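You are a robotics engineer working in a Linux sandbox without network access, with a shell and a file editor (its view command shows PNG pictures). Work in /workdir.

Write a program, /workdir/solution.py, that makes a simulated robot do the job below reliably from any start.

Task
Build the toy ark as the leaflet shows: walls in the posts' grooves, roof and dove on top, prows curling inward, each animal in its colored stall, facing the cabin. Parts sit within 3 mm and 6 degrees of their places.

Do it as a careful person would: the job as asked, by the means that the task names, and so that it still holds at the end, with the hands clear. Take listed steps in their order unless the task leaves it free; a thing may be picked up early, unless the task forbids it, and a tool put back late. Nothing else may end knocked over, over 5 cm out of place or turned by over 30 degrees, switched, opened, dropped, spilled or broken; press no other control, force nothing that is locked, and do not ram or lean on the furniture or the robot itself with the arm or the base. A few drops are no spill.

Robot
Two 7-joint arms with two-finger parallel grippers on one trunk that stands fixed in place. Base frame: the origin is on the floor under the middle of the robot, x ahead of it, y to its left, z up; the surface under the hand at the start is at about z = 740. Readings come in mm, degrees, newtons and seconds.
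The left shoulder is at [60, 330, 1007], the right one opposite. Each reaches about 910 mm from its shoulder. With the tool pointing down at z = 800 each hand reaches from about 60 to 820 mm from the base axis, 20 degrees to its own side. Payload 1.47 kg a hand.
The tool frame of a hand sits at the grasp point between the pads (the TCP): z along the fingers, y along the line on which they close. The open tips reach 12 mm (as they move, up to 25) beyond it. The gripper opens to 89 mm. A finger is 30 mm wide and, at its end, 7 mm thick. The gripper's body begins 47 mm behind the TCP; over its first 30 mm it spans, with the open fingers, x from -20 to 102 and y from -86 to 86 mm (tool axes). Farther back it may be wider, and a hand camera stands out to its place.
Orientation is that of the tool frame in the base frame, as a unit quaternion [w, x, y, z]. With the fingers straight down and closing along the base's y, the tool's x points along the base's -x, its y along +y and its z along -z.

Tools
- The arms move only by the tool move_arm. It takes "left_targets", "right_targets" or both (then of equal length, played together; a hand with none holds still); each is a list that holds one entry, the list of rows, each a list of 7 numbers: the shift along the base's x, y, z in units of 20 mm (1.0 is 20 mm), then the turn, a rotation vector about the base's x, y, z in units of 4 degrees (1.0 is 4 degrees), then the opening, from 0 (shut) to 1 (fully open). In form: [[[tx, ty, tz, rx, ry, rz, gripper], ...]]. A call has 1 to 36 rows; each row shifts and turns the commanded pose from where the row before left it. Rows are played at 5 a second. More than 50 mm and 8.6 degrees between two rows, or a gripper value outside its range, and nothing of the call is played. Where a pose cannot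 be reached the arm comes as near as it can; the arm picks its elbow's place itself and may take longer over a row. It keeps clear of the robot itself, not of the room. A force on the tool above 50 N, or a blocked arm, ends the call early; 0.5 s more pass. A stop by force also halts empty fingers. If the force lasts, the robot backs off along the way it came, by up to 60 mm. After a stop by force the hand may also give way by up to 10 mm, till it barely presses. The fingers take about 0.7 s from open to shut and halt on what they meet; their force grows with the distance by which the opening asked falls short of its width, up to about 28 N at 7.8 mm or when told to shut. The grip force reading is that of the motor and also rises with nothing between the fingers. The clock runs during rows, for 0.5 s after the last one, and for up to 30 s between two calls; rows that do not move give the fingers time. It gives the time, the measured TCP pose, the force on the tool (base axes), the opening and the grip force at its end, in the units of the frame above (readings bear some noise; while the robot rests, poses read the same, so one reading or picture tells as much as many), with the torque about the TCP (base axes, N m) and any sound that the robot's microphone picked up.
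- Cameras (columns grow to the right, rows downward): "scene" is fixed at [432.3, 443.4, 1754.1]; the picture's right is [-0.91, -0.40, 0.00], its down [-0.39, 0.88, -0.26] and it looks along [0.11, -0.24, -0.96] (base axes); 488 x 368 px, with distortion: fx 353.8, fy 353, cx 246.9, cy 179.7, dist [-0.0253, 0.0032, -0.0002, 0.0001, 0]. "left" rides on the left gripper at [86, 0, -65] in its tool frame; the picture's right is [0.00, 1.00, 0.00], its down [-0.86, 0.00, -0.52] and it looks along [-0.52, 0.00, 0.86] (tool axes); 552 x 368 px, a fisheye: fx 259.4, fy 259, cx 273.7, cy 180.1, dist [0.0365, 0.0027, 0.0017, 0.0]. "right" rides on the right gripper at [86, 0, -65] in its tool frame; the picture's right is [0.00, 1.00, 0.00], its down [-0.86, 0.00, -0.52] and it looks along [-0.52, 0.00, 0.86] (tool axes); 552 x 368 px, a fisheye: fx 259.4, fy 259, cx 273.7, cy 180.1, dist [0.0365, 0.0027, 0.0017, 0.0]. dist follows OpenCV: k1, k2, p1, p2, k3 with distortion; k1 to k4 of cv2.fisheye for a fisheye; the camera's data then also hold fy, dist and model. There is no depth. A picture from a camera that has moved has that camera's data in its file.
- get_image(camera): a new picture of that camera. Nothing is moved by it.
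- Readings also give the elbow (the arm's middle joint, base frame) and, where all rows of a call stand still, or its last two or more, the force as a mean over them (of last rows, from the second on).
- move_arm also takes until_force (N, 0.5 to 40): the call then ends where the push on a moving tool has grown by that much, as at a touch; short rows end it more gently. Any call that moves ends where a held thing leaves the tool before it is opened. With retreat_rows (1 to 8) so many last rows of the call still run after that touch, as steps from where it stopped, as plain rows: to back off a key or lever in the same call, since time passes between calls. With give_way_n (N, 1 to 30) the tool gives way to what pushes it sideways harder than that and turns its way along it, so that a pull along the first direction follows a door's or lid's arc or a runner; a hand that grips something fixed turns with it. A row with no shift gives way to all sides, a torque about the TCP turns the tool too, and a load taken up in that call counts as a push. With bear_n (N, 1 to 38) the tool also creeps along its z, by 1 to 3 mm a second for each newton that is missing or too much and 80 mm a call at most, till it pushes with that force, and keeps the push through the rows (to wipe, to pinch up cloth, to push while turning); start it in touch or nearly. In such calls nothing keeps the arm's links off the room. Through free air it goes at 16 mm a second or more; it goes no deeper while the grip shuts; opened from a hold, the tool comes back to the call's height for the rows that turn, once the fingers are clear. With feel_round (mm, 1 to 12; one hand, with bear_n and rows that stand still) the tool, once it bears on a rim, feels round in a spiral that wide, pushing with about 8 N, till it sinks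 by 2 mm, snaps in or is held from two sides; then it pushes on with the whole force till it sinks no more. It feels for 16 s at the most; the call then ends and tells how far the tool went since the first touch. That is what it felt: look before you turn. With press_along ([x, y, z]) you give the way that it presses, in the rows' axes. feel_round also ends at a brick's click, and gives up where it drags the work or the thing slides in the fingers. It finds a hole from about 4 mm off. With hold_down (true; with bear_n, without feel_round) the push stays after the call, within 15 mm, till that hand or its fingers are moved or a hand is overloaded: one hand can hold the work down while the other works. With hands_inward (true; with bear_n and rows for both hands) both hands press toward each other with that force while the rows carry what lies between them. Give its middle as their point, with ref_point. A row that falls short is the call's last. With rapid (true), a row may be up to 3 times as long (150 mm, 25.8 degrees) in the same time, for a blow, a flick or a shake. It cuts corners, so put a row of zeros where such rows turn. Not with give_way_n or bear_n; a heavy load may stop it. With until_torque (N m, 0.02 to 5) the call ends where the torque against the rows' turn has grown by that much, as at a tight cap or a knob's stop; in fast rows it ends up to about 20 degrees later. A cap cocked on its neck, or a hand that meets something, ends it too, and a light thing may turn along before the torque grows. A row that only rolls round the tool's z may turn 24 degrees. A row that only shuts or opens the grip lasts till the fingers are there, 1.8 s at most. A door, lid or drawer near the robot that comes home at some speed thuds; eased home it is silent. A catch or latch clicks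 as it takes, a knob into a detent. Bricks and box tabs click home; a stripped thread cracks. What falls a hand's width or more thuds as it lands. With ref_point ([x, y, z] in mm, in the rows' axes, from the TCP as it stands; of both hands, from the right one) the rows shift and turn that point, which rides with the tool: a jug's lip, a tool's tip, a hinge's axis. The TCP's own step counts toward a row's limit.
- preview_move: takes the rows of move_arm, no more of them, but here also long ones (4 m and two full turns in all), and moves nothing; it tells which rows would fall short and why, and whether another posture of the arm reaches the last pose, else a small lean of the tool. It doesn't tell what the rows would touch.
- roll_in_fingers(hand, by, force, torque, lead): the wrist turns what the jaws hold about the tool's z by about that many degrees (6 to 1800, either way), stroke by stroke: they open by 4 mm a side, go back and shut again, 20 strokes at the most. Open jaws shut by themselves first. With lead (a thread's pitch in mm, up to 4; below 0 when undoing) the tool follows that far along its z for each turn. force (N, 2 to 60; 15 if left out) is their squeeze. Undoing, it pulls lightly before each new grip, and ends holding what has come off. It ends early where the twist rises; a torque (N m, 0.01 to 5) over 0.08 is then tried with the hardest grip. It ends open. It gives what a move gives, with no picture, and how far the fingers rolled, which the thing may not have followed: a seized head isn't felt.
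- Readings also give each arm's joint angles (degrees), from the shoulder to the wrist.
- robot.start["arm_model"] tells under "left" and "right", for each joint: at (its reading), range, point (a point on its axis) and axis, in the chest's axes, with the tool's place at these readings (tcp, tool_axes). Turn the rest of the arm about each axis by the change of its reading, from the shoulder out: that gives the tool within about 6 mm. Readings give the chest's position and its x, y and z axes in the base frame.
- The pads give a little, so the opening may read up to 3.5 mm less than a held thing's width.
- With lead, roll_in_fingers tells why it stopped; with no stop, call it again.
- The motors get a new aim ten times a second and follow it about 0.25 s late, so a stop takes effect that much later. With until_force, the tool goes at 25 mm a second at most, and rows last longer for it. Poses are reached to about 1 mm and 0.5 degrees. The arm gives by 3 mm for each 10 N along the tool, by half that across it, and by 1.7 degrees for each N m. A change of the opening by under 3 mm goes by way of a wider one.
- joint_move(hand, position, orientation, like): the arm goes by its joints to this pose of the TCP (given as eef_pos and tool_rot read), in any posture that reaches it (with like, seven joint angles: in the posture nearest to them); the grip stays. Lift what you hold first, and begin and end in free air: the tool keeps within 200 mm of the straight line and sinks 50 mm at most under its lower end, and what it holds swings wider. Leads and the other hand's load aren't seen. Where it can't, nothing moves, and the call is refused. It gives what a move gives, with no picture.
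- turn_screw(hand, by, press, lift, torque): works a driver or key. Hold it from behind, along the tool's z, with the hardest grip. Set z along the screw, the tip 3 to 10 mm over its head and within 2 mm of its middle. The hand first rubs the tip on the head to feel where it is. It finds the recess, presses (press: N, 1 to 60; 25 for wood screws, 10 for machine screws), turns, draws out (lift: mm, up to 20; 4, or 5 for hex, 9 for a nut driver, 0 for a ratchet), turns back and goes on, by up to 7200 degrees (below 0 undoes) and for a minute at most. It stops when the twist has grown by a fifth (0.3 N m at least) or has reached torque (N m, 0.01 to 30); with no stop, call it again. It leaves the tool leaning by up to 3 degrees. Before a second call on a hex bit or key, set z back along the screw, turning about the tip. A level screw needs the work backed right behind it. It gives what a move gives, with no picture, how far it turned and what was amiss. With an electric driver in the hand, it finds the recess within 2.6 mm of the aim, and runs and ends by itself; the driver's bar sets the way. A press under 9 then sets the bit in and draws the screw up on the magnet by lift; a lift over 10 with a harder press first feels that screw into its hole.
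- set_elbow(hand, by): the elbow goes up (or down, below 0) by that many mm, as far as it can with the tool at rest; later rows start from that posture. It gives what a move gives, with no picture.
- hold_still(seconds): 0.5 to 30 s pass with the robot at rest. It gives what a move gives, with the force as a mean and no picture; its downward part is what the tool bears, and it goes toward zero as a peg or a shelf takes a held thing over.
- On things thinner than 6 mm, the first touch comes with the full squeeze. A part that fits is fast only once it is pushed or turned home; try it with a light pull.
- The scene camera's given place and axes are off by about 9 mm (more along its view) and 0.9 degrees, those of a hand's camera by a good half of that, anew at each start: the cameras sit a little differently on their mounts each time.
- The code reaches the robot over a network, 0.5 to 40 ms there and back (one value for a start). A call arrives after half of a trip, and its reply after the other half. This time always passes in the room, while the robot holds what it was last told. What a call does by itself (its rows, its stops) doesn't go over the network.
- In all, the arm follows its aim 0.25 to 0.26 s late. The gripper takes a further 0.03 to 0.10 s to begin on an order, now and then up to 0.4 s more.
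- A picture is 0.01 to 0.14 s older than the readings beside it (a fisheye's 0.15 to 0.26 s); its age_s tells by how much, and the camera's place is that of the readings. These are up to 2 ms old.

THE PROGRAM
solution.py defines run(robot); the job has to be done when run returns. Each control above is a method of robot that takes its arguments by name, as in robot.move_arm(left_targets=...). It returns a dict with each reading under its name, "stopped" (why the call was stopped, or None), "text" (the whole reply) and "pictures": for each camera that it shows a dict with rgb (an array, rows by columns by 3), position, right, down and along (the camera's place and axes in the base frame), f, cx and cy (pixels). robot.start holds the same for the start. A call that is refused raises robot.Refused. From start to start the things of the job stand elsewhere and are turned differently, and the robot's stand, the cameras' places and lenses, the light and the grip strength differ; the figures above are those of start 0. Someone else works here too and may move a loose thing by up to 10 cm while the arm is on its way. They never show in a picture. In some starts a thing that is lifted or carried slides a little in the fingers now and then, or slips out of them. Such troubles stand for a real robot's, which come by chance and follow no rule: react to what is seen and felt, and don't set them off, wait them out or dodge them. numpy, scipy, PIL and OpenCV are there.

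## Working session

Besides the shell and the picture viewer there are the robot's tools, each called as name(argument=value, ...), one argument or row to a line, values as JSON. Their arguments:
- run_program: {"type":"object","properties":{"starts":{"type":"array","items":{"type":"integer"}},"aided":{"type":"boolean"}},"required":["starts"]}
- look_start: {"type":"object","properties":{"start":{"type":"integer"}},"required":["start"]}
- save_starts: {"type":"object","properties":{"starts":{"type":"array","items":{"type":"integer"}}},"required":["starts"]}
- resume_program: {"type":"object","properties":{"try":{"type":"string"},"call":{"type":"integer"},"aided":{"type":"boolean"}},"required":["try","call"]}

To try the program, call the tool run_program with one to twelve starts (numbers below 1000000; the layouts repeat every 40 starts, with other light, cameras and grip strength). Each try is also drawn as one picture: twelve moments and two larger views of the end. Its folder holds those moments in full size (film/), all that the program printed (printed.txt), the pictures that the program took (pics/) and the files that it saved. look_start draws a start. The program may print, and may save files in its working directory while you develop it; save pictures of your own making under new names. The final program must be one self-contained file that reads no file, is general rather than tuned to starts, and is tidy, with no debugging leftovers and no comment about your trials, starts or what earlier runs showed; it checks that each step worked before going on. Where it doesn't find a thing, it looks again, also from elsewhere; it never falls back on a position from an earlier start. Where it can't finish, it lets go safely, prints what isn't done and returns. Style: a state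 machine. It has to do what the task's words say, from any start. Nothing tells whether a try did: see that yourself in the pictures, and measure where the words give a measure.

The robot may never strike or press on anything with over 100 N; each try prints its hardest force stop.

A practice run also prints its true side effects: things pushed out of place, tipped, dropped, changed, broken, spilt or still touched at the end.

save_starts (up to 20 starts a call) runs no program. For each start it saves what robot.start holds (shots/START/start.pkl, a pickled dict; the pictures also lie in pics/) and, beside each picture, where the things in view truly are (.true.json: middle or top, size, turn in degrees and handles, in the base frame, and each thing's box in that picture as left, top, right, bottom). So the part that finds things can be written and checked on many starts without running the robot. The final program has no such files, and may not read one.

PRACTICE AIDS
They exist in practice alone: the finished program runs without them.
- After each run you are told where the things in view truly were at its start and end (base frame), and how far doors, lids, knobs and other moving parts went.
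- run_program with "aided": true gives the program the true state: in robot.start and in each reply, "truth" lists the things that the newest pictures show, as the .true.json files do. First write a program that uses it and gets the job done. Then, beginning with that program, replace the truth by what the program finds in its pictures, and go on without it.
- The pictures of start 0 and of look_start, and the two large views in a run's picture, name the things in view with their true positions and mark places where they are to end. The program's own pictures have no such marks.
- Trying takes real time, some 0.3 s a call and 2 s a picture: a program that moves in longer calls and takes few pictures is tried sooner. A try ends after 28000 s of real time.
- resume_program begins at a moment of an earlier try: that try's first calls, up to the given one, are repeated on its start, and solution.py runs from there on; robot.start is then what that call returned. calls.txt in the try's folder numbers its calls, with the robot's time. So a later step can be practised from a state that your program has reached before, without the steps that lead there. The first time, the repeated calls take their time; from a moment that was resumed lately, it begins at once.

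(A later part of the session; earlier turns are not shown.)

```bash
cd /workdir && cat src/c_vision.py
```

```text
# ------------------------------------------------------------------ pictures

# Each paint beside the table's, in log colour: red against green, blue against both, the slant and the two
# spreads of its cloud, and its darkest and brightest shade.
PAINTS = np.array([
    (-0.005, 0.005, 0.0, 0.018, 0.028, -0.8, 0.3),
    (0.255, -0.32, -0.43, 0.02, 0.055, -0.9, 0.35),
    (0.40, -0.45, -0.5, 0.06, 0.14, -2.0, -0.2),
    (0.168, -0.213, -0.46, 0.02, 0.07, -1.0, 0.45),
    (0.89, -0.41, -0.9, 0.08, 0.09, -1.3, -0.1),
    (0.66, -0.98, -0.32, 0.05, 0.18, -1.2, -0.05),
    (0.28, -1.14, -0.08, 0.04, 0.22, -1.2, 0.1),
    (0.026, 0.125, 0.0, 0.024, 0.035, -1.05, 0.15),
    (0.09, 0.015, 0.0, 0.022, 0.045, -0.6, 0.55),
    (-0.22, -0.305, 0.35, 0.06, 0.09, -1.9, -0.45),
    (-0.33, 0.5, -1.07, 0.05, 0.16, -1.2, -0.3)])
TINTS = np.array([(1, -1, 0), (-0.5, -0.5, 1), (1 / 3, 1 / 3, 1 / 3)], "f4")


class Camera:
    """A hand camera's mount, and how it renders the toy's paints."""

    def __init__(self):
        self.mount = NOMINAL_MOUNT
        self.evidence = None

    def learn_colours(self, samples):
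        """From pixels that are mostly table, rate every colour for each paint: 1 is it, -1 is the table."""
        logs = np.log(samples + 8.0)
        tints = logs @ TINTS.T
        unclipped = tints[samples.max(1) <= max(248, np.percentile(samples.max(1), 5)), :2]
        tint = np.percentile(unclipped, [25, 60], axis=0).diagonal()
        for radius in (0.1, 0.05, 0.03):
            near = length(unclipped - tint) < radius
            tint = np.median(unclipped[near], 0) if near.any() else tint
        table = np.linalg.solve(TINTS, [*tint, 0])
        table += np.median(logs[(length(tints[:, :2] - tint) < 0.06) | (samples.min(1) > 215), 2]) - table[2]
        colours = np.indices((64, 64, 64), "f4").reshape(3, -1).T * 4 + 1.5
        logs, clipped = (np.log(colours + 8) - table).astype("f4"), colours > 248
        grain = 1.6 / (colours.mean(1) + 8)
        likeness = []
        for red, blue, slant, narrow, wide, darkest, brightest in PAINTS.astype("f4"):
            paint = np.linalg.solve(TINTS, [red, blue, 0]).astype("f4")
            shade = (((logs - paint) * ~clipped).sum(1) + 0.01 * brightest) / ((~clipped).sum(1) + 0.01)
            a, b, shade = TINTS @ np.where(clipped, np.maximum(logs, paint + shade[:, None]), logs).T
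            far = (a - red - slant * (b - blue)) ** 2 / (narrow ** 2 + grain ** 2)
            far += (b - blue) ** 2 / (wide ** 2 + grain ** 2) + ((shade - shade.clip(darkest, brightest)) / 0.12) ** 2
            likeness.append(1 / (1 + (far / 6) ** 2))
        self.evidence = np.array([like - likeness[TABLE] for like in likeness], "f2")
        self.evidence[TABLE] = likeness[TABLE] - np.max(likeness[1:], 0) * ~clipped.any(1)


# How free a thing is, in mm along and in degrees about the base's axes.
ON_LEVEL, IN_SLOT, ADRIFT = (4, 4, 0.01, 0.01, 0.01, 6), (1, 1, 0.2, 2, 2, 1), (3, 3, 2, 5, 5, 5)


class Thing:
    """Its pose is None while it is missing; with an anchor (a hand, the hull, the roof) it rides along with that."""

    def __init__(self, name, pose=None, play=ON_LEVEL):
        self.name, self.model, self.offset, self.play = name, MODELS[name], pose, play
        self.anchor = self.job = self.last_seen = None

    @property
    def pose(self):
        if self.anchor is None:
            return self.offset
        return None if self.anchor.pose is None else self.anchor.pose @ self.offset

    @pose.setter
    def pose(self, pose):
        self.offset = inverse(self.anchor.pose) @ pose if self.anchor else pose

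    def attach(self, anchor):
        pose, self.anchor = self.pose, anchor
        self.pose = pose

    def lose(self):
        self.last_seen = self.middle
        self.offset = self.anchor = self.job = None

    @property
    def middle(self):
        return carry(self.pose, self.model.middle)


class View:
    """A picture from a hand's fisheye camera, with the place that it was taken from."""

    def __init__(self, picture, tool, width, camera):
        self.rgb = np.ascontiguousarray(picture["rgb"], "u1")
        self.focal = np.array([picture["f"], picture["fy"]])
        self.centre = np.array([picture["cx"], picture["cy"]])
        self.lens = np.r_[picture["dist"][3::-1], 1]
        self.size = np.array(self.rgb.shape[1::-1])
        self.tool, self.hand, self.camera = tool, hand_solid(round(width), False), camera

    @property
    def pose(self):
        return self.tool @ self.camera.mount

    @property
    def eye(self):
        return self.pose[:3, 3]

    def project(self, points):
        pose = self.pose
        local = (points - pose[:3, 3]) @ pose[:3, :3]
        radius = np.hypot(local[..., 0], local[..., 1]) + 1e-9
        angle = np.arctan2(radius, local[..., 2])
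        bent = angle * np.polyval(self.lens, angle * angle)
        return local[..., :2] * (bent / radius)[..., None] * self.focal + self.centre

    def inside(self, pixels):
        framed = np.abs(pixels - self.size / 2) < self.size / 2 - 4
        return framed[..., 0] & framed[..., 1] & (length(pixels - self.centre) < 280)

    def shows(self, points, things, slack=1.0):
        """Which points lie in the picture with neither the hand nor one of the things before them."""
        seen, eye = self.inside(self.project(points)), self.eye
        rays, ranges = unit(points[seen] - eye), self.hand.cast(self.tool, eye, unit(points[seen] - eye))
        for thing in things:
            ranges = np.minimum(ranges, thing.model.cast(thing.pose, eye, rays))
        seen[seen] = ranges >= length(points[seen] - eye) - slack
        return seen

    @cached_property
    def codes(self):
        return (cv2.GaussianBlur(self.rgb, (3, 3), 0.5) // 4).astype("i4") @ np.array([4096, 64, 1], "i4")

    def evidence(self, pixels, paints):
        column, row = np.moveaxis(np.clip(pixels + 0.5, 0, self.size - 1).astype(int), -1, 0)
        return self.camera.evidence[paints, self.codes[row, column]].astype("f4")

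    def colours(self, pixels):
        pixels = pixels.astype("f4")
        return cv2.remap(self.rgb, pixels[..., 0], pixels[..., 1], cv2.INTER_CUBIC).astype("f4")


def scan_edges(view, thing, others, steps):
    """For each edge sample that ought to show: point, normal, pixels per mm, and the colours at steps across it."""
    model, pose, eye = thing.model, thing.pose, view.eye
    points = carry(pose, model.edges[:, 0])
    along, first, second = (model.edges[:, 1:] @ pose[:3, :3].T).transpose(1, 0, 2)
    rays = unit(points - eye)
    facing = np.minimum(dot(first, rays), dot(second, rays)) < -0.05
    index = np.flatnonzero(facing & (np.abs(dot(along, rays)) < 0.97))
    index = index[view.shows(points[index], [thing, *others], 0.6)]
    points, normals = points[index], unit(np.cross(along[index], rays[index]))
    pixels = view.project(points)
    across = view.project(points + normals) - pixels
    lines = pixels[:, None] + steps[:, None] * unit(across)[:, None]
    return points, normals, length(across), view.colours(lines) if len(index) else np.zeros((0, len(steps), 3))


def contrast(thing, views, others):
    """How many more of the thing's edge samples lie on a step of colour than do not."""
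    profiles = np.vstack([scan_edges(view, thing, others, np.arange(-1.5, 2))[3] for view in views])
    return np.clip(length(profiles[:, 2:] - profiles[:, :-2]).max(1) / 12 - 1, -1, 1).sum()


def slippage(part, view):
    """How far above or below its supposed pose a held part shows, if clearly so."""
    heights = np.arange(-16, 16.1, 0.5)
    scores = np.array([contrast(Thing(part.name, shift(height * Z) @ part.pose), [view], []) for height in heights])
    height = heights[np.argmax(scores - 8 * (np.abs(heights) > 1.5))]
    return height if abs(height) > 1.5 else 0.0


def match_edges(view, thing, others, span):
    """Look for the thing's edges within span pixels of where its pose puts them.

    Gives rows of point, normal, offset along the normal in mm and pixels per mm, and the number of edge
    samples that ought to show.
    """
    steps = np.arange(-span - 1.5, span + 1.6, 0.5)
    points, normals, scale, profile = scan_edges(view, thing, others, steps)
    slope = length(profile[:, 2:] - profile[:, :-2])
    left, peak, right = slope[:, 1:-3], slope[:, 2:-2], slope[:, 3:-1]
    merit = np.minimum(peak, 40) * ((peak >= left) & (peak > right) & (peak > 5)) / (1 + (steps[3:-3] / span) ** 2)
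    rows, best = np.arange(len(points)), merit.argmax(1)
    left, peak, right = left[rows, best], peak[rows, best], right[rows, best]
    offset = steps[3:-3][best] + 0.25 * (left - right) / (left - 2 * peak + right - 1e-6)
    found = merit[rows, best] > 0
    return np.c_[points, normals, offset / scale, scale][found], len(points)


def solve(jacobian, offsets, spread, drift, noise):
    """Robust linear least squares in pixels, with a prior of the given spread about zero drift."""
    step = np.zeros(len(spread))
    for softness in (3, 2, 1.4, 1, 1):
        weights = 1 / (1 + ((offsets - jacobian @ step) / (softness * noise)) ** 2) ** 2
        weighted = jacobian.T * weights / (2 * noise) ** 2
        information = weighted @ jacobian + np.diag(1 / spread ** 2)
        step = np.linalg.solve(information, weighted @ offsets - drift / spread ** 2)
    return step


def levers(matches, frame):
    """Pixels that each matched edge moves per mm along, and per degree about, the frame's axes."""
    points, normals = matches[:, :3] - frame[:3, 3], matches[:, 3:6]
    return np.c_[normals @ frame[:3, :3], np.radians(np.cross(points, normals)) @ frame[:3, :3]] * matches[:, 7:]


def nudge(step):
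    return shift(step[:3]) @ turn(step[3:])


FINE, COARSE = (4, 2.5, 1.5, 1.5), (10, 8, 6, 4, 2.5, 1.5, 1.5)


def refine(thing, views, others, spread, frame=None, spans=FINE):
    """Fit the thing's pose to its edges; spread says how free it is along and about the frame's axes.

    Gives the share of its edges that were found, and their number.
    """
    frame = shift(thing.pose[:3, 3]) if frame is None else frame
    spread, drift = np.array(spread, float), np.zeros(6)
    for span in spans:
        found = [match_edges(view, thing, others, span) for view in views]
        matches = np.vstack([rows for rows, _ in found])
        jacobian, offsets = levers(matches, frame), matches[:, 6] * matches[:, 7]
        step = solve(jacobian, offsets, spread, drift, 0.4 * span)
        thing.pose = frame @ nudge(step) @ inverse(frame) @ thing.pose
        drift += step
    expected = max(sum(count for _, count in found), 1)
    return (np.abs(offsets - jacobian @ step) < 0.7).sum() / expected, expected


def calibrate(hull, views, others, spans):
    """Fit the hull's pose and the mounts of the hand cameras together to the edges of the deck."""
    cameras = list({id(view.camera): view.camera for view in views}.values())
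    spread = np.r_[20, 20, 3, 0.02, 0.02, 5, np.tile([8, 8, 12, 1, 1, 1], len(cameras))]
    drift = np.zeros(len(spread))
    for span in spans:
        frame, jacobians, offsets, expected = shift(hull.pose[:3, 3]), [], [], 0
        for view in views:
            matches, count = match_edges(view, hull, others, span)
            jacobian = np.zeros((len(matches), len(spread)))
            column = 6 + 6 * cameras.index(view.camera)
            jacobian[:, :6], jacobian[:, column:column + 6] = levers(matches, frame), -levers(matches, view.pose)
            jacobians.append(jacobian)
            offsets.append(matches[:, 6] * matches[:, 7])
            expected += count
        jacobian, offsets = np.vstack(jacobians), np.concatenate(offsets)
        step = solve(jacobian, offsets, spread, drift, 0.4 * span)
        hull.pose = frame @ nudge(step[:6]) @ inverse(frame) @ hull.pose
        for camera, change in zip(cameras, step[6:].reshape(-1, 6)):
            camera.mount = camera.mount @ nudge(change)
        drift += step
    return (np.abs(offsets - jacobian @ step) < 0.7).sum() / max(expected, 1)


def support(model, poses, views):
    """For each pose, how far the pictures show the model's paints where it puts them (1) or bare table (-1)."""
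    probes, paints, weights = model.probes
    points = probes[:, 0] @ poses[:, :3, :3].transpose(0, 2, 1) + poses[:, None, :3, 3]
    normals = probes[:, 1] @ poses[:, :3, :3].transpose(0, 2, 1)
    total, mass = np.zeros(len(poses)), np.full(len(poses), 1e-6)
    for view in views:
        pixels = view.project(points)
        weight = np.maximum(dot(normals, unit(view.eye - points)), 0) * weights * view.inside(pixels)
        total += (weight * view.evidence(pixels, paints)).sum(1)
        mass += weight.sum(1)
    return total / mass


def likeness(thing, views, others):
    """How far the views show the thing's paints on it and not around it, and the share of it that they show."""
    model, (probes, paints, weights) = thing.model, thing.model.probes
    points, normals = carry(thing.pose, probes[:, 0]), probes[:, 1] @ thing.pose[:3, :3].T
    halo = carry(thing.pose, model.edges[::3, 0] + 3 * unit(model.edges[::3, 2] + model.edges[::3, 3]))
    total, mass, whole, spill = 0.0, 1e-6, 1e-6, [0.0]
    for view in views:
        weight = np.maximum(dot(normals, unit(view.eye - points)), 0) * weights
        seen = weight > 0
        seen[seen] = view.shows(points[seen], [thing, *others])
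        total += weight[seen] @ view.evidence(view.project(points[seen]), paints[seen])
        mass, whole = mass + weight[seen].sum(), whole + weight.sum()
        bare = view.shows(halo, [thing, *others], -np.inf)
        spill.extend(view.evidence(view.project(halo[bare]), model.paint).clip(0))
    return total / mass - np.mean(spill), mass / whole


def moved(pose, pivot, steps):
    """The pose after each step of x, y and yaw about an upright through the pivot."""
    steps = np.array(steps, float)
    moves = np.tile(np.eye(4), (len(steps), 1, 1))
    moves[:, :3, :3] = Rotation.from_euler("z", steps[:, 2:], degrees=True).as_matrix()
    moves[:, :3, 3] = pivot - moves[:, :3, :3] @ pivot + steps * [1, 1, 0]
    return moves @ pose


def climb(model, pose, views, stride, swing, rounds=5):
    """Slide and turn a pose on its level towards the best support."""
    pattern = np.array(list(itertools.product((0, -1, 1), repeat=3))) * [stride, stride, swing]
    for _ in range(rounds):
        poses = moved(pose, carry(pose, model.middle), pattern)
        scores = support(model, poses, views)
        pose, pattern = poses[scores.argmax()], pattern * 0.65
    return scores.max(), pose


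def guesses(model, rests, seed, views):
    """Likely poses of the model resting about the seed, as pairs of support and pose, the best first."""
    stride, found = model.radius / 7, []
    for rest in rests:
        for quarter in range(0, 360, 90):
            steps = itertools.product((-stride, 0, stride), (-stride, 0, stride), range(quarter, quarter + 90, 15))
            poses = moved(shift(seed) @ rest, seed, list(steps))
            scores = support(model, poses, views)
            found.append((scores.max(), poses[scores.argmax()]))
    found.sort(key=lambda guess: -guess[0])
    found = [climb(model, pose, views, 0.6 * stride, 7) for score, pose in found[:2 + 2 * len(rests)]
             if score > max(found[0][0] - 0.2, 0.05)]
    found.sort(key=lambda guess: -guess[0])
    return [guess for guess in found[:1 + len(rests) // 2] if guess[0] > found[0][0] - 0.1]


def best_views(views, middle, radius, others, count):
    """The nearest views that show most of a ball about the middle."""
    points = middle + np.array([(0, 0, 0), (1, 0, 0), (-1, 0, 0), (0, 1, 0), (0, -1, 0), (0, 0, 0.5)]) * radius / 2
    rated = [(view.shows(points, others, radius / 2).mean(), view) for view in views]
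    rated = [(length(view.eye - middle) / seen ** 2, view) for seen, view in rated if seen > 0.45]
    return [view for _, view in sorted(rated, key=lambda pair: pair[0])[:count]]


class Layer:
    """A level grid over the work area, and where each picture shows its cells clear of all known things."""

    STEP, CORNER, SHAPE = 5.0, np.array([380.0, -560.0]), (128, 240)

    def __init__(self, views, height, known):
        cells = self.cells()
        self.points, self.seen = np.c_[cells, np.full(len(cells), height)], []
        for view in views:
            index = np.flatnonzero(length(self.points - view.eye) < 560)
            index = index[view.shows(self.points[index], known, -np.inf)]
            weights = (250 / length(self.points[index] - view.eye)) ** 2
            self.seen.append((view, index, view.project(self.points[index]), weights))

    @classmethod
    def cells(cls):
        return np.indices(cls.SHAPE).reshape(2, -1).T * cls.STEP + cls.CORNER

    def average(self, reading):
        total, mass = np.zeros(len(self.points)), np.full(len(self.points), 0.15)
        for view, index, pixels, weights in self.seen:
            total[index] += weights * reading(view, pixels)
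            mass[index] += weights
        return (total / mass).reshape(self.SHAPE)

    def evidence(self, paint):
        return self.average(lambda view, pixels: view.evidence(pixels, paint))

    def peaks(self, paint, size, allowed):
        """The allowed cells where the paint makes a blob of about this size, the clearest first."""
        evidence = self.evidence(paint).clip(-0.3)
        near, around = (cv2.GaussianBlur(evidence, (0, 0), size * share / self.STEP) for share in (0.2, 0.7))
        score = near - around.clip(0)
        index = np.flatnonzero((score >= cv2.dilate(score, np.ones((5, 5)))) & (score > 0.03) & allowed)
        return self.points[index[np.argsort(-score.flat[index])]]
```

```bash
cd /workdir && cat src/d_scene.py
```

```text
# ------------------------------------------------------------------ what stands where

STOCK = {"post": 4, "door wall": 1, "window wall": 1, "end wall": 2, "elephant": 2, "giraffe": 2, "lion": 2,
         "sheep": 2, "prow": 2, "roof": 1, "dove": 1}
WALLS = ("door wall", "window wall", "end wall")
CONVINCING = 1.0
HOVER = 65.0


class Job(NamedTuple):
    """A part's seat on the hull (the dove's: on the roof), how deep it goes in, and what must be there before."""
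    name: str
    x: float
    y: float
    yaw: float
    rim: float
    depth: float
    needs: tuple = ()


JOBS = [*(Job("post", x, y, yaw, DECK, POST_DEPTH) for x, y, yaw in POST_SOCKETS),
        *(Job(name, x, y, yaw, DECK + CABIN, CABIN, ("post",)) for name, x, y, yaw in (
            ("window wall", 0, 36, 0), ("door wall", 0, -36, 0), ("end wall", 55, 0, 90), ("end wall", -55, 0, 90))),
        *(Job(name, x, y, 180 if x > 0 else 0, DECK, STALL_DEPTH)
          for name, (x, _) in STALLS.items() for y in (STALL_ROW, -STALL_ROW)),
        Job("prow", PROW_END, 0, 0, DECK, PROW_DEPTH), Job("prow", -PROW_END, 0, 180, DECK, PROW_DEPTH),
        Job("roof", 0, 0, 0, DECK + CABIN, PLUG_DEPTH, ("post", *WALLS)),
        Job("dove", 0, 0, 0, RIDGE, PEG_DEPTH, ("roof",))]


class Place(NamedTuple):
    """A pose for a part, in the frame of the thing that takes it this deep (None: on the table)."""
    offset: np.ndarray
    anchor: Thing = None
    depth: float = 0.0
    cost: float = 0.0

    @property
    def pose(self):
        return self.anchor.pose @ self.offset if self.anchor else self.offset

    @property
    def rise(self):
        return max(HOVER, self.depth + 20)

    def holds(self, part, millimetres=3.0, degrees=6.0):
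        return (length(carry(self.pose, part.model.middle) - part.middle) < millimetres and
                length(twist(self.pose, part.pose)) < degrees)


def separation(first, second):
    """The least distance between two things, seen from above."""
    first, second = (carry(thing.pose, thing.model.cloud)[:, :2] for thing in (first, second))
    return cKDTree(second).query(first)[0].min()


class Scene:
    def __init__(self):
        self.hull, self.leaflet, self.rack, self.holder = map(Thing, ("hull", "leaflet", "full rack", "holder"))
        self.parts = [Thing(name) for name, count in STOCK.items() for _ in range(count)]
        self.things = [self.hull, self.leaflet, self.rack, self.holder] + self.parts
        self.table, self.highest = 740.0, 840.0
        self.tabletop, self.bare = np.ones(Layer.SHAPE, bool), np.zeros(Layer.SHAPE)

    def known(self, *but):
        return [thing for thing in self.things if thing.pose is not None and thing not in but]

    def missing(self, things=None):
        return [thing for thing in things or self.things if thing.offset is None]

    def loose(self, *but):
        return [part for part in self.known(*but) if part in self.parts and part.anchor is None]

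    def top(self):
        """The height above which nothing on the table is in the way."""
        standing = [thing for thing in self.known(self.leaflet) if not isinstance(thing.anchor, Arm)]
        self.highest = max([self.highest] + [carry(thing.pose, thing.model.corners)[:, 2].max() for thing in standing])
        return self.highest

    def open_jobs(self):
        return [job for job in JOBS if not any(part.job is job for part in self.parts)]

    def ready_jobs(self):
        waiting = {job.name for job in self.open_jobs()}
        return [job for job in self.open_jobs() if not waiting & set(job.needs)]

    def settle(self):
        """Count each part that sits in a seat of its kind, and no other, as doing that job."""
        for part in self.parts:
            if part.pose is not None and not isinstance(part.anchor, Arm):
                part.job, seats = None, [(job, seat) for job in self.open_jobs() + [part.job] if job and
                                         job.name == part.name for seat in self.seats(job)]
                part.job, seat = next((pair for pair in seats if pair[1].holds(part)), (None, None))
                part.attach(seat and seat.anchor)

    def seats(self, job):
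        """The job's place; for a part that is the same from both sides, also turned round."""
        anchor = next(part for part in self.parts if part.name == "roof") if job.name == "dove" else self.hull
        if anchor.pose is None:
            return []
        back = 180 if job.name == "dove" and anchor.pose[:3, 0] @ self.hull.pose[:3, 0] < 0 else 0
        return [Place(flat(job.x, job.y, job.rim - job.depth, job.yaw + back + yaw), anchor, job.depth)
                for yaw in ((0, 180) if job.name in (*WALLS, "roof") else (0,))]

    def neighbours(self, thing, point):
        """The other loose parts about a point, the nearest first."""
        near = [(length((part.middle - point)[:2]), part) for part in self.loose(thing) if part.name not in WALLS]
        return [part for distance, part in sorted(near, key=lambda pair: pair[0]) if distance < 110]

    def free_spots(self, part, radius, reserved):
        """Well spread spots of bare table before the hull, with the room to spare around a part of this radius."""
        cells = Layer.cells()
        taken = np.vstack([carry(thing.pose, thing.model.cloud) for thing in [*self.known(part), *reserved]])
        room = np.minimum(cKDTree(taken[:, :2]).query(cells)[0], self.bare.ravel() + 15) - radius
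        usable = (room > 0) & (self.bare.ravel() > radius + 5) & (cells[:, 0] < self.hull.pose[0, 3] - 30)
        usable &= length(cells - part.middle[:2]) > 40
        spots = []
        while usable.any() and len(spots) < 16:
            best = np.argmax(np.where(usable, np.minimum(room, 50) - np.abs(cells[:, 1]) / 15, -np.inf))
            spots.append((cells[best], room[best]))
            usable &= length(cells - cells[best]) > 55
        return spots

    def slots(self, name):
        """Where the rack or the holder can take such a part."""
        if name in WALLS and self.rack.pose is not None:
            return [(self.rack, self.rack.pose @ shift(0, y, SLOT_FLOOR)) for y, long in RACK_SLOTS
                    if (long < 80) == (name == "end wall")]
        if name in ("prow", "dove") and self.holder.pose is not None:
            return [(self.holder, self.holder.pose @ flat(x, 0, SLOT_FLOOR, yaw)) for x, wide in HOLDER_SLOTS
                    for yaw in (0, 90, 180, 270) if (wide > 12) == (name == "prow")]
        return []

    def clashes(self, trial, *but):
        """Whether the trial would share its room with a known thing."""
        points = carry(trial.pose, 0.8 * trial.model.cloud[::3] + 0.2 * trial.model.middle)
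        return any((other.model.distance(carry(inverse(other.pose), points), 1) < -1).mean() > 0.3 or
                   length(other.middle - trial.middle) < 12 for other in self.known(*but)
                   if length(other.middle - trial.middle) < other.model.radius + trial.model.radius)

    def judge(self, name, pose, views, others, spread, turning=True):
        """Fit a pose, and those turned from it that look alike, to the edges; gives the best one's merit and thing."""
        model, rated = MODELS[name], []
        close = min(length(view.eye - carry(pose, model.middle)) for view in views) < 220
        for yaw in (0, *(model.turns if turning else ())):
            trial = Thing(name, pose @ flat(*model.middle, yaw) @ shift(-model.middle), spread)
            share, count = refine(trial, views, others, spread, spans=COARSE if close or model.radius > 80 else FINE)
            rated.append((share, count, likeness(trial, views, others)[0], trial))
            if share + rated[0][2] < CONVINCING - 0.45 and not yaw:
                break
        share, _, paint, best = max(rated, key=lambda r: (r[0] - 0.5) * r[1] / rated[0][1] + r[2])
        if name == "post" and share + paint > CONVINCING - 0.45:
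            quarters = [Thing(name, best.pose @ turn(Z, yaw), spread) for yaw in range(0, 360, 90)]
            best = max(quarters, key=lambda trial: contrast(trial, views, others))
            share, _ = refine(best, views, others, spread)
        return share + paint, best

    def confirm(self, thing, views, turning=False):
        """Whether the views leave the thing near its pose, which they then improve."""
        others = self.known(thing)
        if likeness(thing, views, others)[1] < min(0.2, (35 / thing.model.radius) ** 2):
            return True
        merit, trial = self.judge(thing.name, thing.pose, views, others, thing.play, turning)
        if merit > CONVINCING - 0.3:
            thing.pose = trial.pose
        return merit > CONVINCING - 0.3

    def notice_gaps(self, view):
        """Give up the poses of nearby things where the view shows bare table instead."""
        for thing in self.loose():
            if length(thing.middle - view.eye) < 330:
                score, share = likeness(thing, [view], self.known(thing))
                if score < -0.25 and share > 0.5:
                    thing.lose()

    def adopt(self, rated, least):
        """Give the best of the rated poses to the things that are missing; says whether any was taken."""
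        before = len(self.missing())
        for merit, trial in sorted(rated, key=lambda pair: -pair[0]):
            wanted = [thing for thing in self.missing() if thing.name == trial.name]
            if merit > least and wanted and not self.clashes(trial):
                wanted[0].pose, wanted[0].play, wanted[0].merit = trial.pose, trial.play, merit
        return len(self.missing()) < before

    def candidates(self, things, views, floor, height, fallen, allowed):
        """Rated poses of the missing ones among the things, from blobs of their paint at a height above the floor."""
        names, rated = [thing.name for thing in self.missing(things)], []
        layer = Layer(views, floor + height, self.known()) if names else None
        for name in sorted(set(names)):
            model = MODELS[name]
            for seed in layer.peaks(model.paint, model.radius, allowed)[:names.count(name) + 3]:
                near = best_views(views, seed, model.radius, self.known(), 5)
                rests = model.rests[1:] if fallen else model.rests[:1]
                found = guesses(model, rests, seed - Z * height, near) if near else []
                rated += [self.judge(name, pose, near, self.known(), ON_LEVEL, not fallen)
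                          for score, pose in found if score > 0.2 and not self.clashes(Thing(name, pose))]
        return rated

    def search(self, things, views, height, least=CONVINCING):
        """Look for things that stand on the table."""
        while self.adopt(self.candidates(things, views, self.table, height, False, self.tabletop), least):
            pass

    def search_slots(self, views):
        """Look for missing parts in the rack and the holder."""
        rated = []
        for name in sorted({part.name for part in self.missing(self.parts)}):
            for _, pose in self.slots(name):
                near = best_views(views, carry(pose, MODELS[name].middle), 20, self.known(), 6)
                if near and not self.clashes(Thing(name, pose)):
                    rated.append(self.judge(name, pose, near, self.known(), IN_SLOT, False))
        return self.adopt(rated, CONVINCING - 0.2)

    def search_parts(self, views, allowed=True):
        """Look for the missing parts in the slots, standing on the table and lying on it."""
        while self.search_slots(views):
            pass
        allowed, standing = allowed & self.tabletop, [part for part in self.parts if part.name not in WALLS]
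        while self.missing(self.parts):
            rated = self.candidates(standing, views, self.table, 28, False, allowed)
            if not self.adopt(rated, CONVINCING + 0.2):
                if not self.adopt(rated + self.candidates(self.parts, views, self.table, 8, True, allowed), CONVINCING):
                    break

    def search_fixtures(self, views):
        """With the hull found: the table's extent, the leaflet behind the hull, the rack and the holder."""
        bare = cv2.morphologyEx((Layer(views, self.table, []).evidence(TABLE) > 0.45).astype("u1"),
                                cv2.MORPH_OPEN, np.ones((5, 5)))
        if bare.any():
            left, top, wide, high = cv2.boundingRect(bare)
            self.tabletop[:] = False
            self.tabletop[max(top - 2, 0):, max(left - 2, 0):left + wide + 2] = True
        if self.leaflet.pose is None:
            model, start = self.leaflet.model, shift(self.hull.pose[:2, 3], self.table)
            steps = itertools.product(range(60, 300, 20), range(-240, 241, 40), (-12, 0, 12))
            poses = moved(start, start[:3, 3], list(steps))
            near = best_views(views, start[:3, 3] + 160 * X, 150, [], 6)
            score, pose = climb(model, poses[support(model, poses, near).argmax()], near, 22, 6, 8)
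            if score > 0.3:
                self.leaflet.pose, self.leaflet.merit = pose, score
        self.search([self.rack], views, 45, 0.7)
        self.search([self.holder], views, 20, 0.7)
        if self.rack.pose is not None:
            self.rack.model = MODELS["rack"]

    def map_table(self, views):
        """For each cell of the table, how far it is to the table's edge or to something unknown."""
        layer = Layer(views, self.table, self.known())
        clutter = layer.average(lambda view, pixels: 1 - view.evidence(pixels, TABLE).clip(0)) > 0.65
        clutter = cv2.morphologyEx(clutter.astype("u1"), cv2.MORPH_OPEN, np.ones((5, 5))) | ~self.tabletop
        self.bare = Layer.STEP * cv2.distanceTransform(np.pad(1 - clutter, 1), cv2.DIST_L2, 5)[1:-1, 1:-1]
```

```bash
cd /workdir && cat src/e_arm.py src/f_plan.py
```

```text
# ------------------------------------------------------------------ the arms

LONGEST_STRETCH = 640.0


def down(yaw, lean=0.0, towards=0.0):
    """Fingers down with the camera at yaw + 180 degrees, then leant so that they point towards a heading."""
    return turn(carry(turn(Z, towards), -Y), lean) @ turn(Z, yaw) @ turn(Y, 180)


class Setback(Exception):
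    """A step did not go as planned; the text says what was seen or felt."""


class Arm:
    def __init__(self, robot, side):
        self.robot, self.side, self.sign = robot, side, 1 if side == "left" else -1
        model, chest = robot.start["arm_model"][side], np.array(robot.start["chest position"])
        self.home, self.ranges = np.array(model["at"]), np.array(model["range"])
        self.points, self.axes = model["point"] + chest, unit(np.array(model["axis"]))
        self.home_tool = shift(model["tcp"] + chest)
        self.home_tool[:3, :3] = Rotation.from_matrix(np.transpose(model["tool_axes"])).as_matrix()
        self.shoulder = self.points[1]
        self.parking = shift(330, 520 * self.sign, 1080) @ down(180)
        self.camera = Camera()
        self.note(robot.start)
        self.aim, self.opening = self.pose, min(self.width, FULL_OPENING)

    def note(self, reply):
        self.pose = shift(reply[self.side + "_eef_pos"])
        self.pose[:3, :3] = Rotation.from_quat(np.roll(reply[self.side + "_tool_rot"], -1)).as_matrix()
        self.width = reply[self.side + "_gripper_width"]
        self.force = np.array(reply[self.side + "_force"])
        self.stopped = reply.get("stopped")

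    def chain(self, joints):
        """For rows of joint angles: the tool's poses, and each joint's point and axis."""
        poses, points, axes = np.tile(np.eye(4), (len(joints), 1, 1)), [], []
        for point, axis, angles in zip(self.points, self.axes, (joints - self.home).T):
            points.append(poses[:, :3, :3] @ point + poses[:, :3, 3])
            axes.append(poses[:, :3, :3] @ axis)
            poses[:, :3, :3] = poses[:, :3, :3] @ Rotation.from_rotvec(np.outer(angles, axis), True).as_matrix()
            poses[:, :3, 3] = points[-1] - poses[:, :3, :3] @ point
        return poses @ self.home_tool, np.stack(points, 1), np.stack(axes, 1)

    def posture(self, poses, swivel):
        """Elbow-up joint angles for the poses, and whether the arm can take each with ease."""
        poses = np.array(poses).reshape(-1, 4, 4)
        joints = np.tile([0.0, 20, swivel, 90, 0, 70, 0], (len(poses), 1))
        joints[:, 0] = self.axes[0, 2] * heading((poses[:, :3, 3] - 247 * poses[:, :3, 2] - self.shoulder).T)
        free = [0, 1, 3, 4, 5, 6]
        for step in range(14):
            tools, points, axes = self.chain(joints)
            swing = Rotation.from_matrix(poses[:, :3, :3] @ tools[:, :3, :3].transpose(0, 2, 1)).as_rotvec()
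            if not step:
                joints[:, 6] = np.sign((swing * axes[:, 6]).sum(1)) * np.degrees(length(swing))
                continue
            error = np.c_[(poses[:, :3, 3] - tools[:, :3, 3]) / 300, swing]
            rates = np.concatenate([np.cross(axes, tools[:, None, :3, 3] - points) / 300, axes], 2)[:, free]
            change = np.linalg.solve(rates @ rates.transpose(0, 2, 1) + 3e-4 * np.eye(6), rates @ error[..., None])[..., 0]
            joints[:, free] += np.degrees(change) / np.maximum(1, np.abs(change).max(1) / 0.4)[:, None]
        joints[:, 6] = (joints[:, 6] + 180) % 360 - 180
        legal = ((joints > self.ranges[:, 0] + 8) & (joints < self.ranges[:, 1] - 8)).all(1)
        legal &= (joints[:, 5] > 10) & (np.abs(joints[:, 4]) < 125) & (length(error) < 0.003)
        return joints, legal & (length(points[:, 4] - self.shoulder) < LONGEST_STRETCH + 5)

    def spare(self, poses):
        """A quick estimate of the reach, in mm, that is left at each pose."""
        wrist = poses[:, :3, 3] - 247 * poses[:, :3, 2] - self.shoulder
        return LONGEST_STRETCH - np.hypot(dot(wrist, poses[:, :3, 2]), length(np.cross(wrist, poses[:, :3, 2])) - 76)

    def reaches(self, poses):
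        """Joint angles for the first pose from which all are reached with ease, the elbow swung if need be."""
        for swivel in (0, 30, -30, 60):
            joints, legal = self.posture(poses, swivel)
            if legal.all() and np.ptp(joints, axis=0).max() < 60:
                return joints[0].tolist()
        return None

    def rows(self, goal, step=40.0):
        """Rows that take the commanded pose straight to the goal."""
        way, swing = goal[:3, 3] - self.aim[:3, 3], twist(self.aim, goal)
        count = int(max(1, np.ceil(length(way) / step), np.ceil(length(swing) / 8)))
        return [np.r_[way / 20 / count, swing / 4 / count, self.opening / FULL_OPENING].tolist()] * count

    def play(self, rows, **options):
        self.note(self.robot.move_arm(**{self.side + "_targets": [rows]}, **options))

    def glide(self, goal, step=40.0, touch=None):
        """Go straight to the goal; with touch, stop at a push of that many newtons and say so."""
        start, rows = self.aim, self.rows(goal, step)
        self.aim = goal
        for first in range(0, len(rows), 36):
            self.play(rows[first:first + 36], **({"until_force": touch} if touch else {}))
            if self.stopped:
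                way = unit(goal[:3, 3] - start[:3, 3])
                self.aim = shift(way * (way @ (self.pose - goal)[:3, 3])) @ goal
                if not touch:
                    raise Setback(f"the {self.side} arm was {self.stopped}")
                return True
        return False

    def edge(self, goal, touch=6.0):
        """Go to the goal with care, through what ought to be free air."""
        if self.glide(goal, 5, touch):
            raise Setback(f"the {self.side} arm was {self.stopped}")

    def steer(self, hold, target, gain, step=5.0, touch=2.5):
        """Take a held part to the target's height, making up for a share of its measured error on the way."""
        now, pivot = self.pose @ hold, (self.aim @ hold)[:3, 3]
        way, swing = (target - now)[:3, 3] * [gain, gain, 1], gain * twist(now, target)
        return self.glide(shift(pivot + way) @ turn(swing) @ shift(-pivot) @ self.aim, step, touch)

    def rub(self, radius, push):
        """Go round a small circle while bearing down."""
        steps = np.diff(np.vstack([(0, 0), circle(0, 0, radius, 8), (radius, 0), (0, 0)]), axis=0)
        self.play([[x / 20, y / 20, 0, 0, 0, 0, self.opening / FULL_OPENING] for x, y in steps.tolist()],
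                  bear_n=push, press_along=[0, 0, -1])
        self.aim = shift(0, 0, self.pose[2, 3] - 0.3 * push - self.aim[2, 3]) @ self.aim

    def jump(self, goal, *then):
        """Go to the goal by the joints, in a posture that also suits the poses that follow."""
        joints = self.reaches([goal, *then]) or self.reaches([goal]) or self.posture(goal, 0)[0][0].tolist()
        orientation = np.roll(Rotation.from_matrix(goal[:3, :3]).as_quat(), 1)
        self.note(self.robot.joint_move(hand=self.side, position=goal[:3, 3].tolist(),
                                        orientation=orientation.tolist(), like=joints))
        self.aim = self.pose if self.stopped else goal
        if self.stopped:
            raise Setback(f"the {self.side} arm was {self.stopped}")

    def within_reach(self, pose):
        """The pose, drawn in towards the shoulder if it has to be."""
        inwards = unit((self.shoulder - pose[:3, 3]) * [1, 1, 0])
        poses = [shift(inwards * distance) @ pose for distance in range(0, 400, 8)]
        return poses[np.argmax(self.spare(np.array(poses)) > -1)]

    def aloft(self, pose, height):
        return self.within_reach(shift(0, 0, max(0, height - pose[2, 3])) @ pose)

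    def travel(self, goal, height, *then):
        """Rise to the height, cross over and come down to the goal."""
        if self.aim[2, 3] < height - 5:
            self.glide(self.aloft(self.aim, height))
        hub = shift(480, 280 * self.sign, max(height, 1020))
        for detour in ([], [hub @ down(180)], [hub @ down(90 * self.sign), hub @ down(180)]):
            try:
                for pose in detour:
                    self.jump(pose)
                self.jump(self.aloft(goal, height), goal, *then)
                break
            except self.robot.Refused:
                if detour:
                    self.glide(shift(hub[:3, 3] - self.aim[:3, 3]) @ self.aim)
        else:
            raise Setback(f"the {self.side} arm finds no way to {goal[:3, 3].round()}")
        if length((self.aim - goal)[:3, 3]) > 1:
            self.edge(goal)

    def grip(self, opening):
        self.opening = float(np.clip(opening, 0, FULL_OPENING))
        self.play(self.rows(self.aim))

    def rest(self):
        self.note(self.robot.hold_still(seconds=0.5))

    def look(self):
        self.rest()
        picture = self.robot.get_image(camera=self.side)["pictures"][self.side]
        return View(picture, self.pose, self.width, self.camera)

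# ------------------------------------------------------------------ plans

LEANS = (0, 12, -12, 24, -24, 36, -36, 45, -45)
GAP = 4.0
DETOUR = 5.0
HANDY_DEPTH, HANDY_REACH = 705.0, 762.0


class Grasp(NamedTuple):
    """The tool's pose in a thing's frame, the width between the pads, the opening on the way in, and its flaws."""
    tool: np.ndarray
    width: float
    opening: int
    cost: float = 0.0
    square: bool = True


class Move(NamedTuple):
    """An arm takes a thing to a place by a grasp or, with a pull, hooks it and draws it that way."""
    cost: float
    thing: Thing
    arm: Arm
    grasp: Grasp
    place: Place = None
    pull: np.ndarray = None


def pinch(model, pad, square):
    """The grasp that results when pads, 10 mm from their ends at this frame, close on the model."""
    points = carry(inverse(pad), model.cloud)
    between = points[(np.abs(points[:, 0]) < 15) & (np.abs(points[:, 2] + 6) < 16)]
    if len(between) < 12:
        return None
    low, high = between[:, 1].min(), between[:, 1].max()
    opening = round(high - low + (2 if square else 4) * GAP)
    patches = [between[np.abs(between[:, 1] - face) < (0.6 if square else 2), ::2] for face in (low, high)]
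    centres = np.array([patch.mean(0) for patch in patches])
    size = min(2 * np.abs(np.linalg.det(np.cov(patch.T, bias=True))) ** 0.25 for patch in patches)
    lever = length(carry(pad, np.insert(centres.mean(0), 1, 0)) - model.mass_centre)
    cost = (22 / (size + 10)) ** 5 + length(centres[0] - centres[1]) / 8 + (lever + abs(centres[0, 0])) / 30
    tool = pad @ shift(0, (low + high) / 2, 10 - fingertip(high - low))
    if opening > FULL_OPENING or hand_solid(opening).distance(carry(inverse(tool), model.cloud), 3).min() < 2.5:
        return None
    return Grasp(tool, high - low, opening, cost if square else 4 + cost / 10, square)


@lru_cache(None)
def grasps(name, up, square):
    """Ways to pinch a part that rests with this direction up: square on its flat sides, or any other way."""
    model, found = MODELS[name], []
    axis = min((Y, X, Z), key=lambda direction: abs(direction @ up) // 0.4)
    up = unit(up - axis * (axis @ up))
    level = shift(model.mass_centre)
    level[:3, :3] = np.c_[np.cross(axis, up), axis, up]
    for skew, lean in itertools.product(range(0, 180, 30), LEANS):
        frame = level @ turn(Z, skew)
        if square != (np.abs(frame[0 if name == "post" else 1:2, 1]).max() > 0.99):
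            continue
        points, tried = carry(inverse(frame), model.cloud), []
        corner = np.abs(turn(Y, lean)[2, :3]) @ (15, 0, 10)
        for along in np.ptp(points[:, 0]) * np.array([0, 0.15, -0.15, 0.3, -0.3]):
            top = points[np.abs(points[:, 0] - along) < 15, 2].max()
            tried += [pinch(model, frame @ shift(along, 0, lowest + corner) @ turn(Y, lean) @ down(0), square)
                      for lowest in np.unique(np.maximum(top - np.array([13, 20, 28, 38]), points[:, 2].min() + 3))]
        tried = sorted(filter(None, tried), key=lambda grasp: grasp.cost)[:10 if square else 5]
        found += [grasp._replace(tool=grasp.tool @ turn(Z, flip)) for grasp in tried for flip in (0, 180)
                  if grasp.cost < 6]
    return found


class Planner:
    """Chooses moves for the scene as it stands."""

    def __init__(self, scene, arms):
        self.scene, self.arms, self.rated = scene, arms, {}

    def cloud(self, thing, middle):
        """Points of all other things near the middle."""
        points = np.vstack([carry(other.pose, other.model.cloud) for other in self.scene.known(thing)])
        return points[length((points - middle)[:, :2]) < 220]

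    def clearance(self, tool, opening, cloud):
        hand = hand_solid(opening)
        lowest = carry(tool, hand.corners)[:, 2].min()
        points = carry(inverse(tool), cloud[cloud[:, 2] > lowest - 8])
        return min(hand.distance(points, 8).min(initial=8), lowest - self.scene.table + 1)

    def rate(self, part, place, choices):
        """What it costs each arm (rows) to hold the part at the place by each grasp (columns)."""
        key = (place.pose.tobytes(), id(choices))
        if key not in self.rated:
            tools = place.pose @ np.array([grasp.tool for grasp in choices]).reshape(-1, 4, 4)
            lean = np.degrees(np.arccos(-tools[:, 2, 2].clip(-1, 1)))
            spare = np.array([np.minimum(arm.spare(tools), arm.spare(shift(0, 0, place.rise) @ tools))
                              for arm in self.arms])
            costs = np.where((spare > 0) & (lean < 49) & (np.abs(tools[:, 2, 1]) < 0.45),
                             (lean / 30) ** 2 + (np.maximum(30 - spare, 0) / 30) ** 2, np.inf)
            if not place.cost:
                cloud = self.cloud(part, place.pose[:3, 3])
                for index in np.flatnonzero(np.isfinite(costs).any(0)):
                    room = self.clearance(tools[index], choices[index].opening, cloud)
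                    costs[:, index] += ((8 - room) / 4) ** 2 if room > 1.5 else np.inf
            self.rated[key] = costs
        return self.rated[key]

    def options(self, part, start, end, square):
        choices = grasps(part.name, tuple(start.pose[2, :3].round(1) + 0.0), square)
        flaws = np.array([grasp.cost + (0 if square or not end.anchor else DETOUR) for grasp in choices])
        return choices, self.rate(part, start, choices) + self.rate(part, end, choices) + flaws + end.cost

    def leg(self, part, start, end, square):
        """The cheapest move from one place to another that the arm's joints and the room allow, if any."""
        choices, costs = self.options(part, start, end, square)
        for row, column in zip(*np.unravel_index(np.argsort(costs, None)[:40], costs.shape)):
            arm, grasp = self.arms[row], choices[column]
            if np.isinf(costs[row, column]):
                break
            if all(self.fits(arm, part, place, grasp) for place in (start, end)):
                return Move(costs[row, column], part, arm, grasp, end)
        return None

    def fits(self, arm, thing, place, grasp, room=1.5):
        tool = place.pose @ grasp.tool
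        return (self.clearance(tool, grasp.opening, self.cloud(thing, tool[:3, 3])) > room and
                arm.reaches([shift(0, 0, place.rise) @ tool, tool]))

    def stops(self, part, reserved):
        """Places where the part can wait: free slots, and roomy spots on the table."""
        scene, model = self.scene, part.model
        stops = [Place(inverse(stand.pose) @ pose, stand, SLOT_DEPTH, 1.0) for stand, pose in scene.slots(part.name)
                 if not scene.clashes(Thing(part.name, pose), part)]
        if part.name not in WALLS:
            tippy = 4.0 if part.name in ("prow", "dove") else 0.1
            for spot, room in scene.free_spots(part, length(model.bounds[1, :2]) + 12, reserved):
                stops += [Place(flat(*spot, scene.table, yaw), cost=tippy + (max(45 - room, 0) / 25) ** 2)
                          for yaw in range(0, 360, 30)]
        return stops

    def relay(self, part, seats, reserved=()):
        """The first of two moves by way of a stop; with no seats, the move that merely sets the part aside."""
        start, stops = Place(part.pose), self.stops(part, reserved)
        for square in (True, False):
            rated = []
            for stop in stops:
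                onward = [(self.options(part, stop, seat, True)[1].min(initial=np.inf), seat) for seat in seats]
                cost, seat = min(onward, key=lambda pair: pair[0], default=(0, None))
                rated.append((cost + self.options(part, start, stop, square)[1].min(initial=np.inf), stop, seat))
            moves = []
            for _, stop, seat in sorted(rated, key=lambda entry: entry[0])[:30]:
                first = self.leg(part, start, stop, square)
                second = first and (self.leg(part, stop, seat, True) if seat else first._replace(cost=0))
                if second:
                    moves.append(first._replace(cost=first.cost + second.cost))
                    if len(moves) == 3:
                        break
            if moves:
                return cheapest(moves)
        return None

    def bring(self, parts, seats):
        """The best move that takes one of the parts to one of the seats, or on its way there."""
        move = cheapest(self.leg(part, Place(part.pose), seat, True) for part in parts for seat in seats)
        if move and move.cost < 2 * DETOUR:
            return move
        relay = cheapest(self.relay(part, seats) for part in parts)
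        return cheapest([move, relay and relay._replace(cost=relay.cost + DETOUR)])

    def clear(self, things, reserved=()):
        """A move that sets one of the things aside."""
        return next(filter(None, (self.relay(thing, [], reserved) for thing in things)), None)

    def nearest_arm(self, point):
        return min(self.arms, key=lambda arm: length(arm.shoulder - point))

    def draw(self, thing, hooks, pull, goal):
        """Pull a thing by one of the hooks; if loose parts are in its way to the goal, set one aside first."""
        scene, arm, moves = self.scene, self.nearest_arm((thing.pose @ hooks[0].tool)[:3, 3]), []
        for hook in hooks:
            tools = [shift(step) @ thing.pose @ hook.tool for step in (0 * Z, pull, HOVER * Z)]
            if arm.reaches(tools):
                cloud = self.cloud(thing, tools[0][:3, 3])
                room = min(self.clearance(tool, hook.opening, cloud) for tool in tools[:2])
                moves.append(Move(hook.cost + (DETOUR if room < 2 else 0), thing, arm, hook, pull=pull))
        move = cheapest(moves)
        if move:
            swept = [Thing(thing.name, pose) for pose in (shift(pull / 2) @ thing.pose, goal)]
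            near = [part for part in scene.loose(thing) if min(separation(part, other) for other in swept) < 8]
            if move.cost >= DETOUR:
                near += scene.neighbours(thing, (thing.pose @ move.grasp.tool)[:3, 3])[:1]
            return self.clear(near, swept) or (move if move.cost < DETOUR else None)
        return None

    def draw_hull(self, margin=0):
        """If some seats are hard to reach, draw the hull's farther end in with a fingertip in an outer stall."""
        hull, shoulder = self.scene.hull, self.nearest_arm(self.scene.rack.middle).shoulder
        facing = turn(Z, 0 if hull.pose[0, 1] > 0 else 180)
        axis = (hull.pose @ facing)[:3, 0]
        end, slant = np.copysign(STALLS["lion"][0], axis[0]), abs(axis[0]) * STALLS["lion"][0]
        cabin = carry(hull.pose, [(55, 0, 0), (-55, 0, 0), (0, 43, 0), (0, -43, 0)])
        excess = max(hull.pose[0, 3] + slant - HANDY_DEPTH, length((cabin - shoulder)[:, :2]).max() - HANDY_REACH)
        if excess < -margin:
            return None
        way = np.clip(max(excess + slant, 1.7 * slant), 15, 40)
        stall = facing @ shift(end, -STALL_ROW, DECK - STALL_DEPTH + 2)
        hooks = [Grasp(stall @ down(0, lean, 90) @ shift(0, -21, 1 - fingertip(35)) @ turn(Z, flip), 0, 35, lean / 15)
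                 for lean in (14, 24, 34) for flip in (0, 180)]
        goal = shift(-0.4 * way * X) @ hull.pose @ turn(Z, np.copysign(way / 4.3, end))
        return self.draw(hull, hooks, -(way + 4) * X, goal)

    def draw_roof(self, roof):
        """Hook the shut fingers behind the nearer end of the ridge, to turn it and draw it in."""
        along, across = (self.nearest_arm(roof.middle).shoulder - roof.middle) @ roof.pose[:3, :2]
        facing = flat(0, 0, 0, 0 if across < 0 else 180)
        ridge = facing @ shift(-40 * np.sign(along * across), 22, 38)
        hooks = [Grasp(ridge @ down(-90, lean, 90) @ shift(15.5, 0, -fingertip(0)), 0, 0, lean / 15)
                 for lean in (15, 30, 42)]
        pull = -52 * (roof.pose @ facing)[:3, 1]
        return self.draw(roof, hooks, pull, shift(pull / 2) @ roof.pose)

    def next_move(self, job):
        """What to do next for the job: make the hull and the parts easy to reach, then bring a part to its seat."""
        scene, hull = self.scene, self.scene.hull
        parts = [part for part in scene.loose() if part.name == job.name]
        behind = [part for part in scene.loose() if part.name not in (*WALLS, "roof") and
                  part.middle[0] > hull.middle[0] and abs(part.middle[1] - hull.middle[1]) < 260]
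        begun = any(part.job for part in scene.parts)
        return ((None if begun else self.draw_hull()) or self.clear(behind) or self.bring(parts, scene.seats(job)) or
                (self.draw_roof(*parts) if job.name == "roof" else self.draw_hull(20 if job.name in WALLS else 0)) or
                self.clear(other for part in parts for other in scene.neighbours(part, part.middle)))


def cheapest(moves):
    return min(filter(None, moves), key=lambda move: move.cost, default=None)
```

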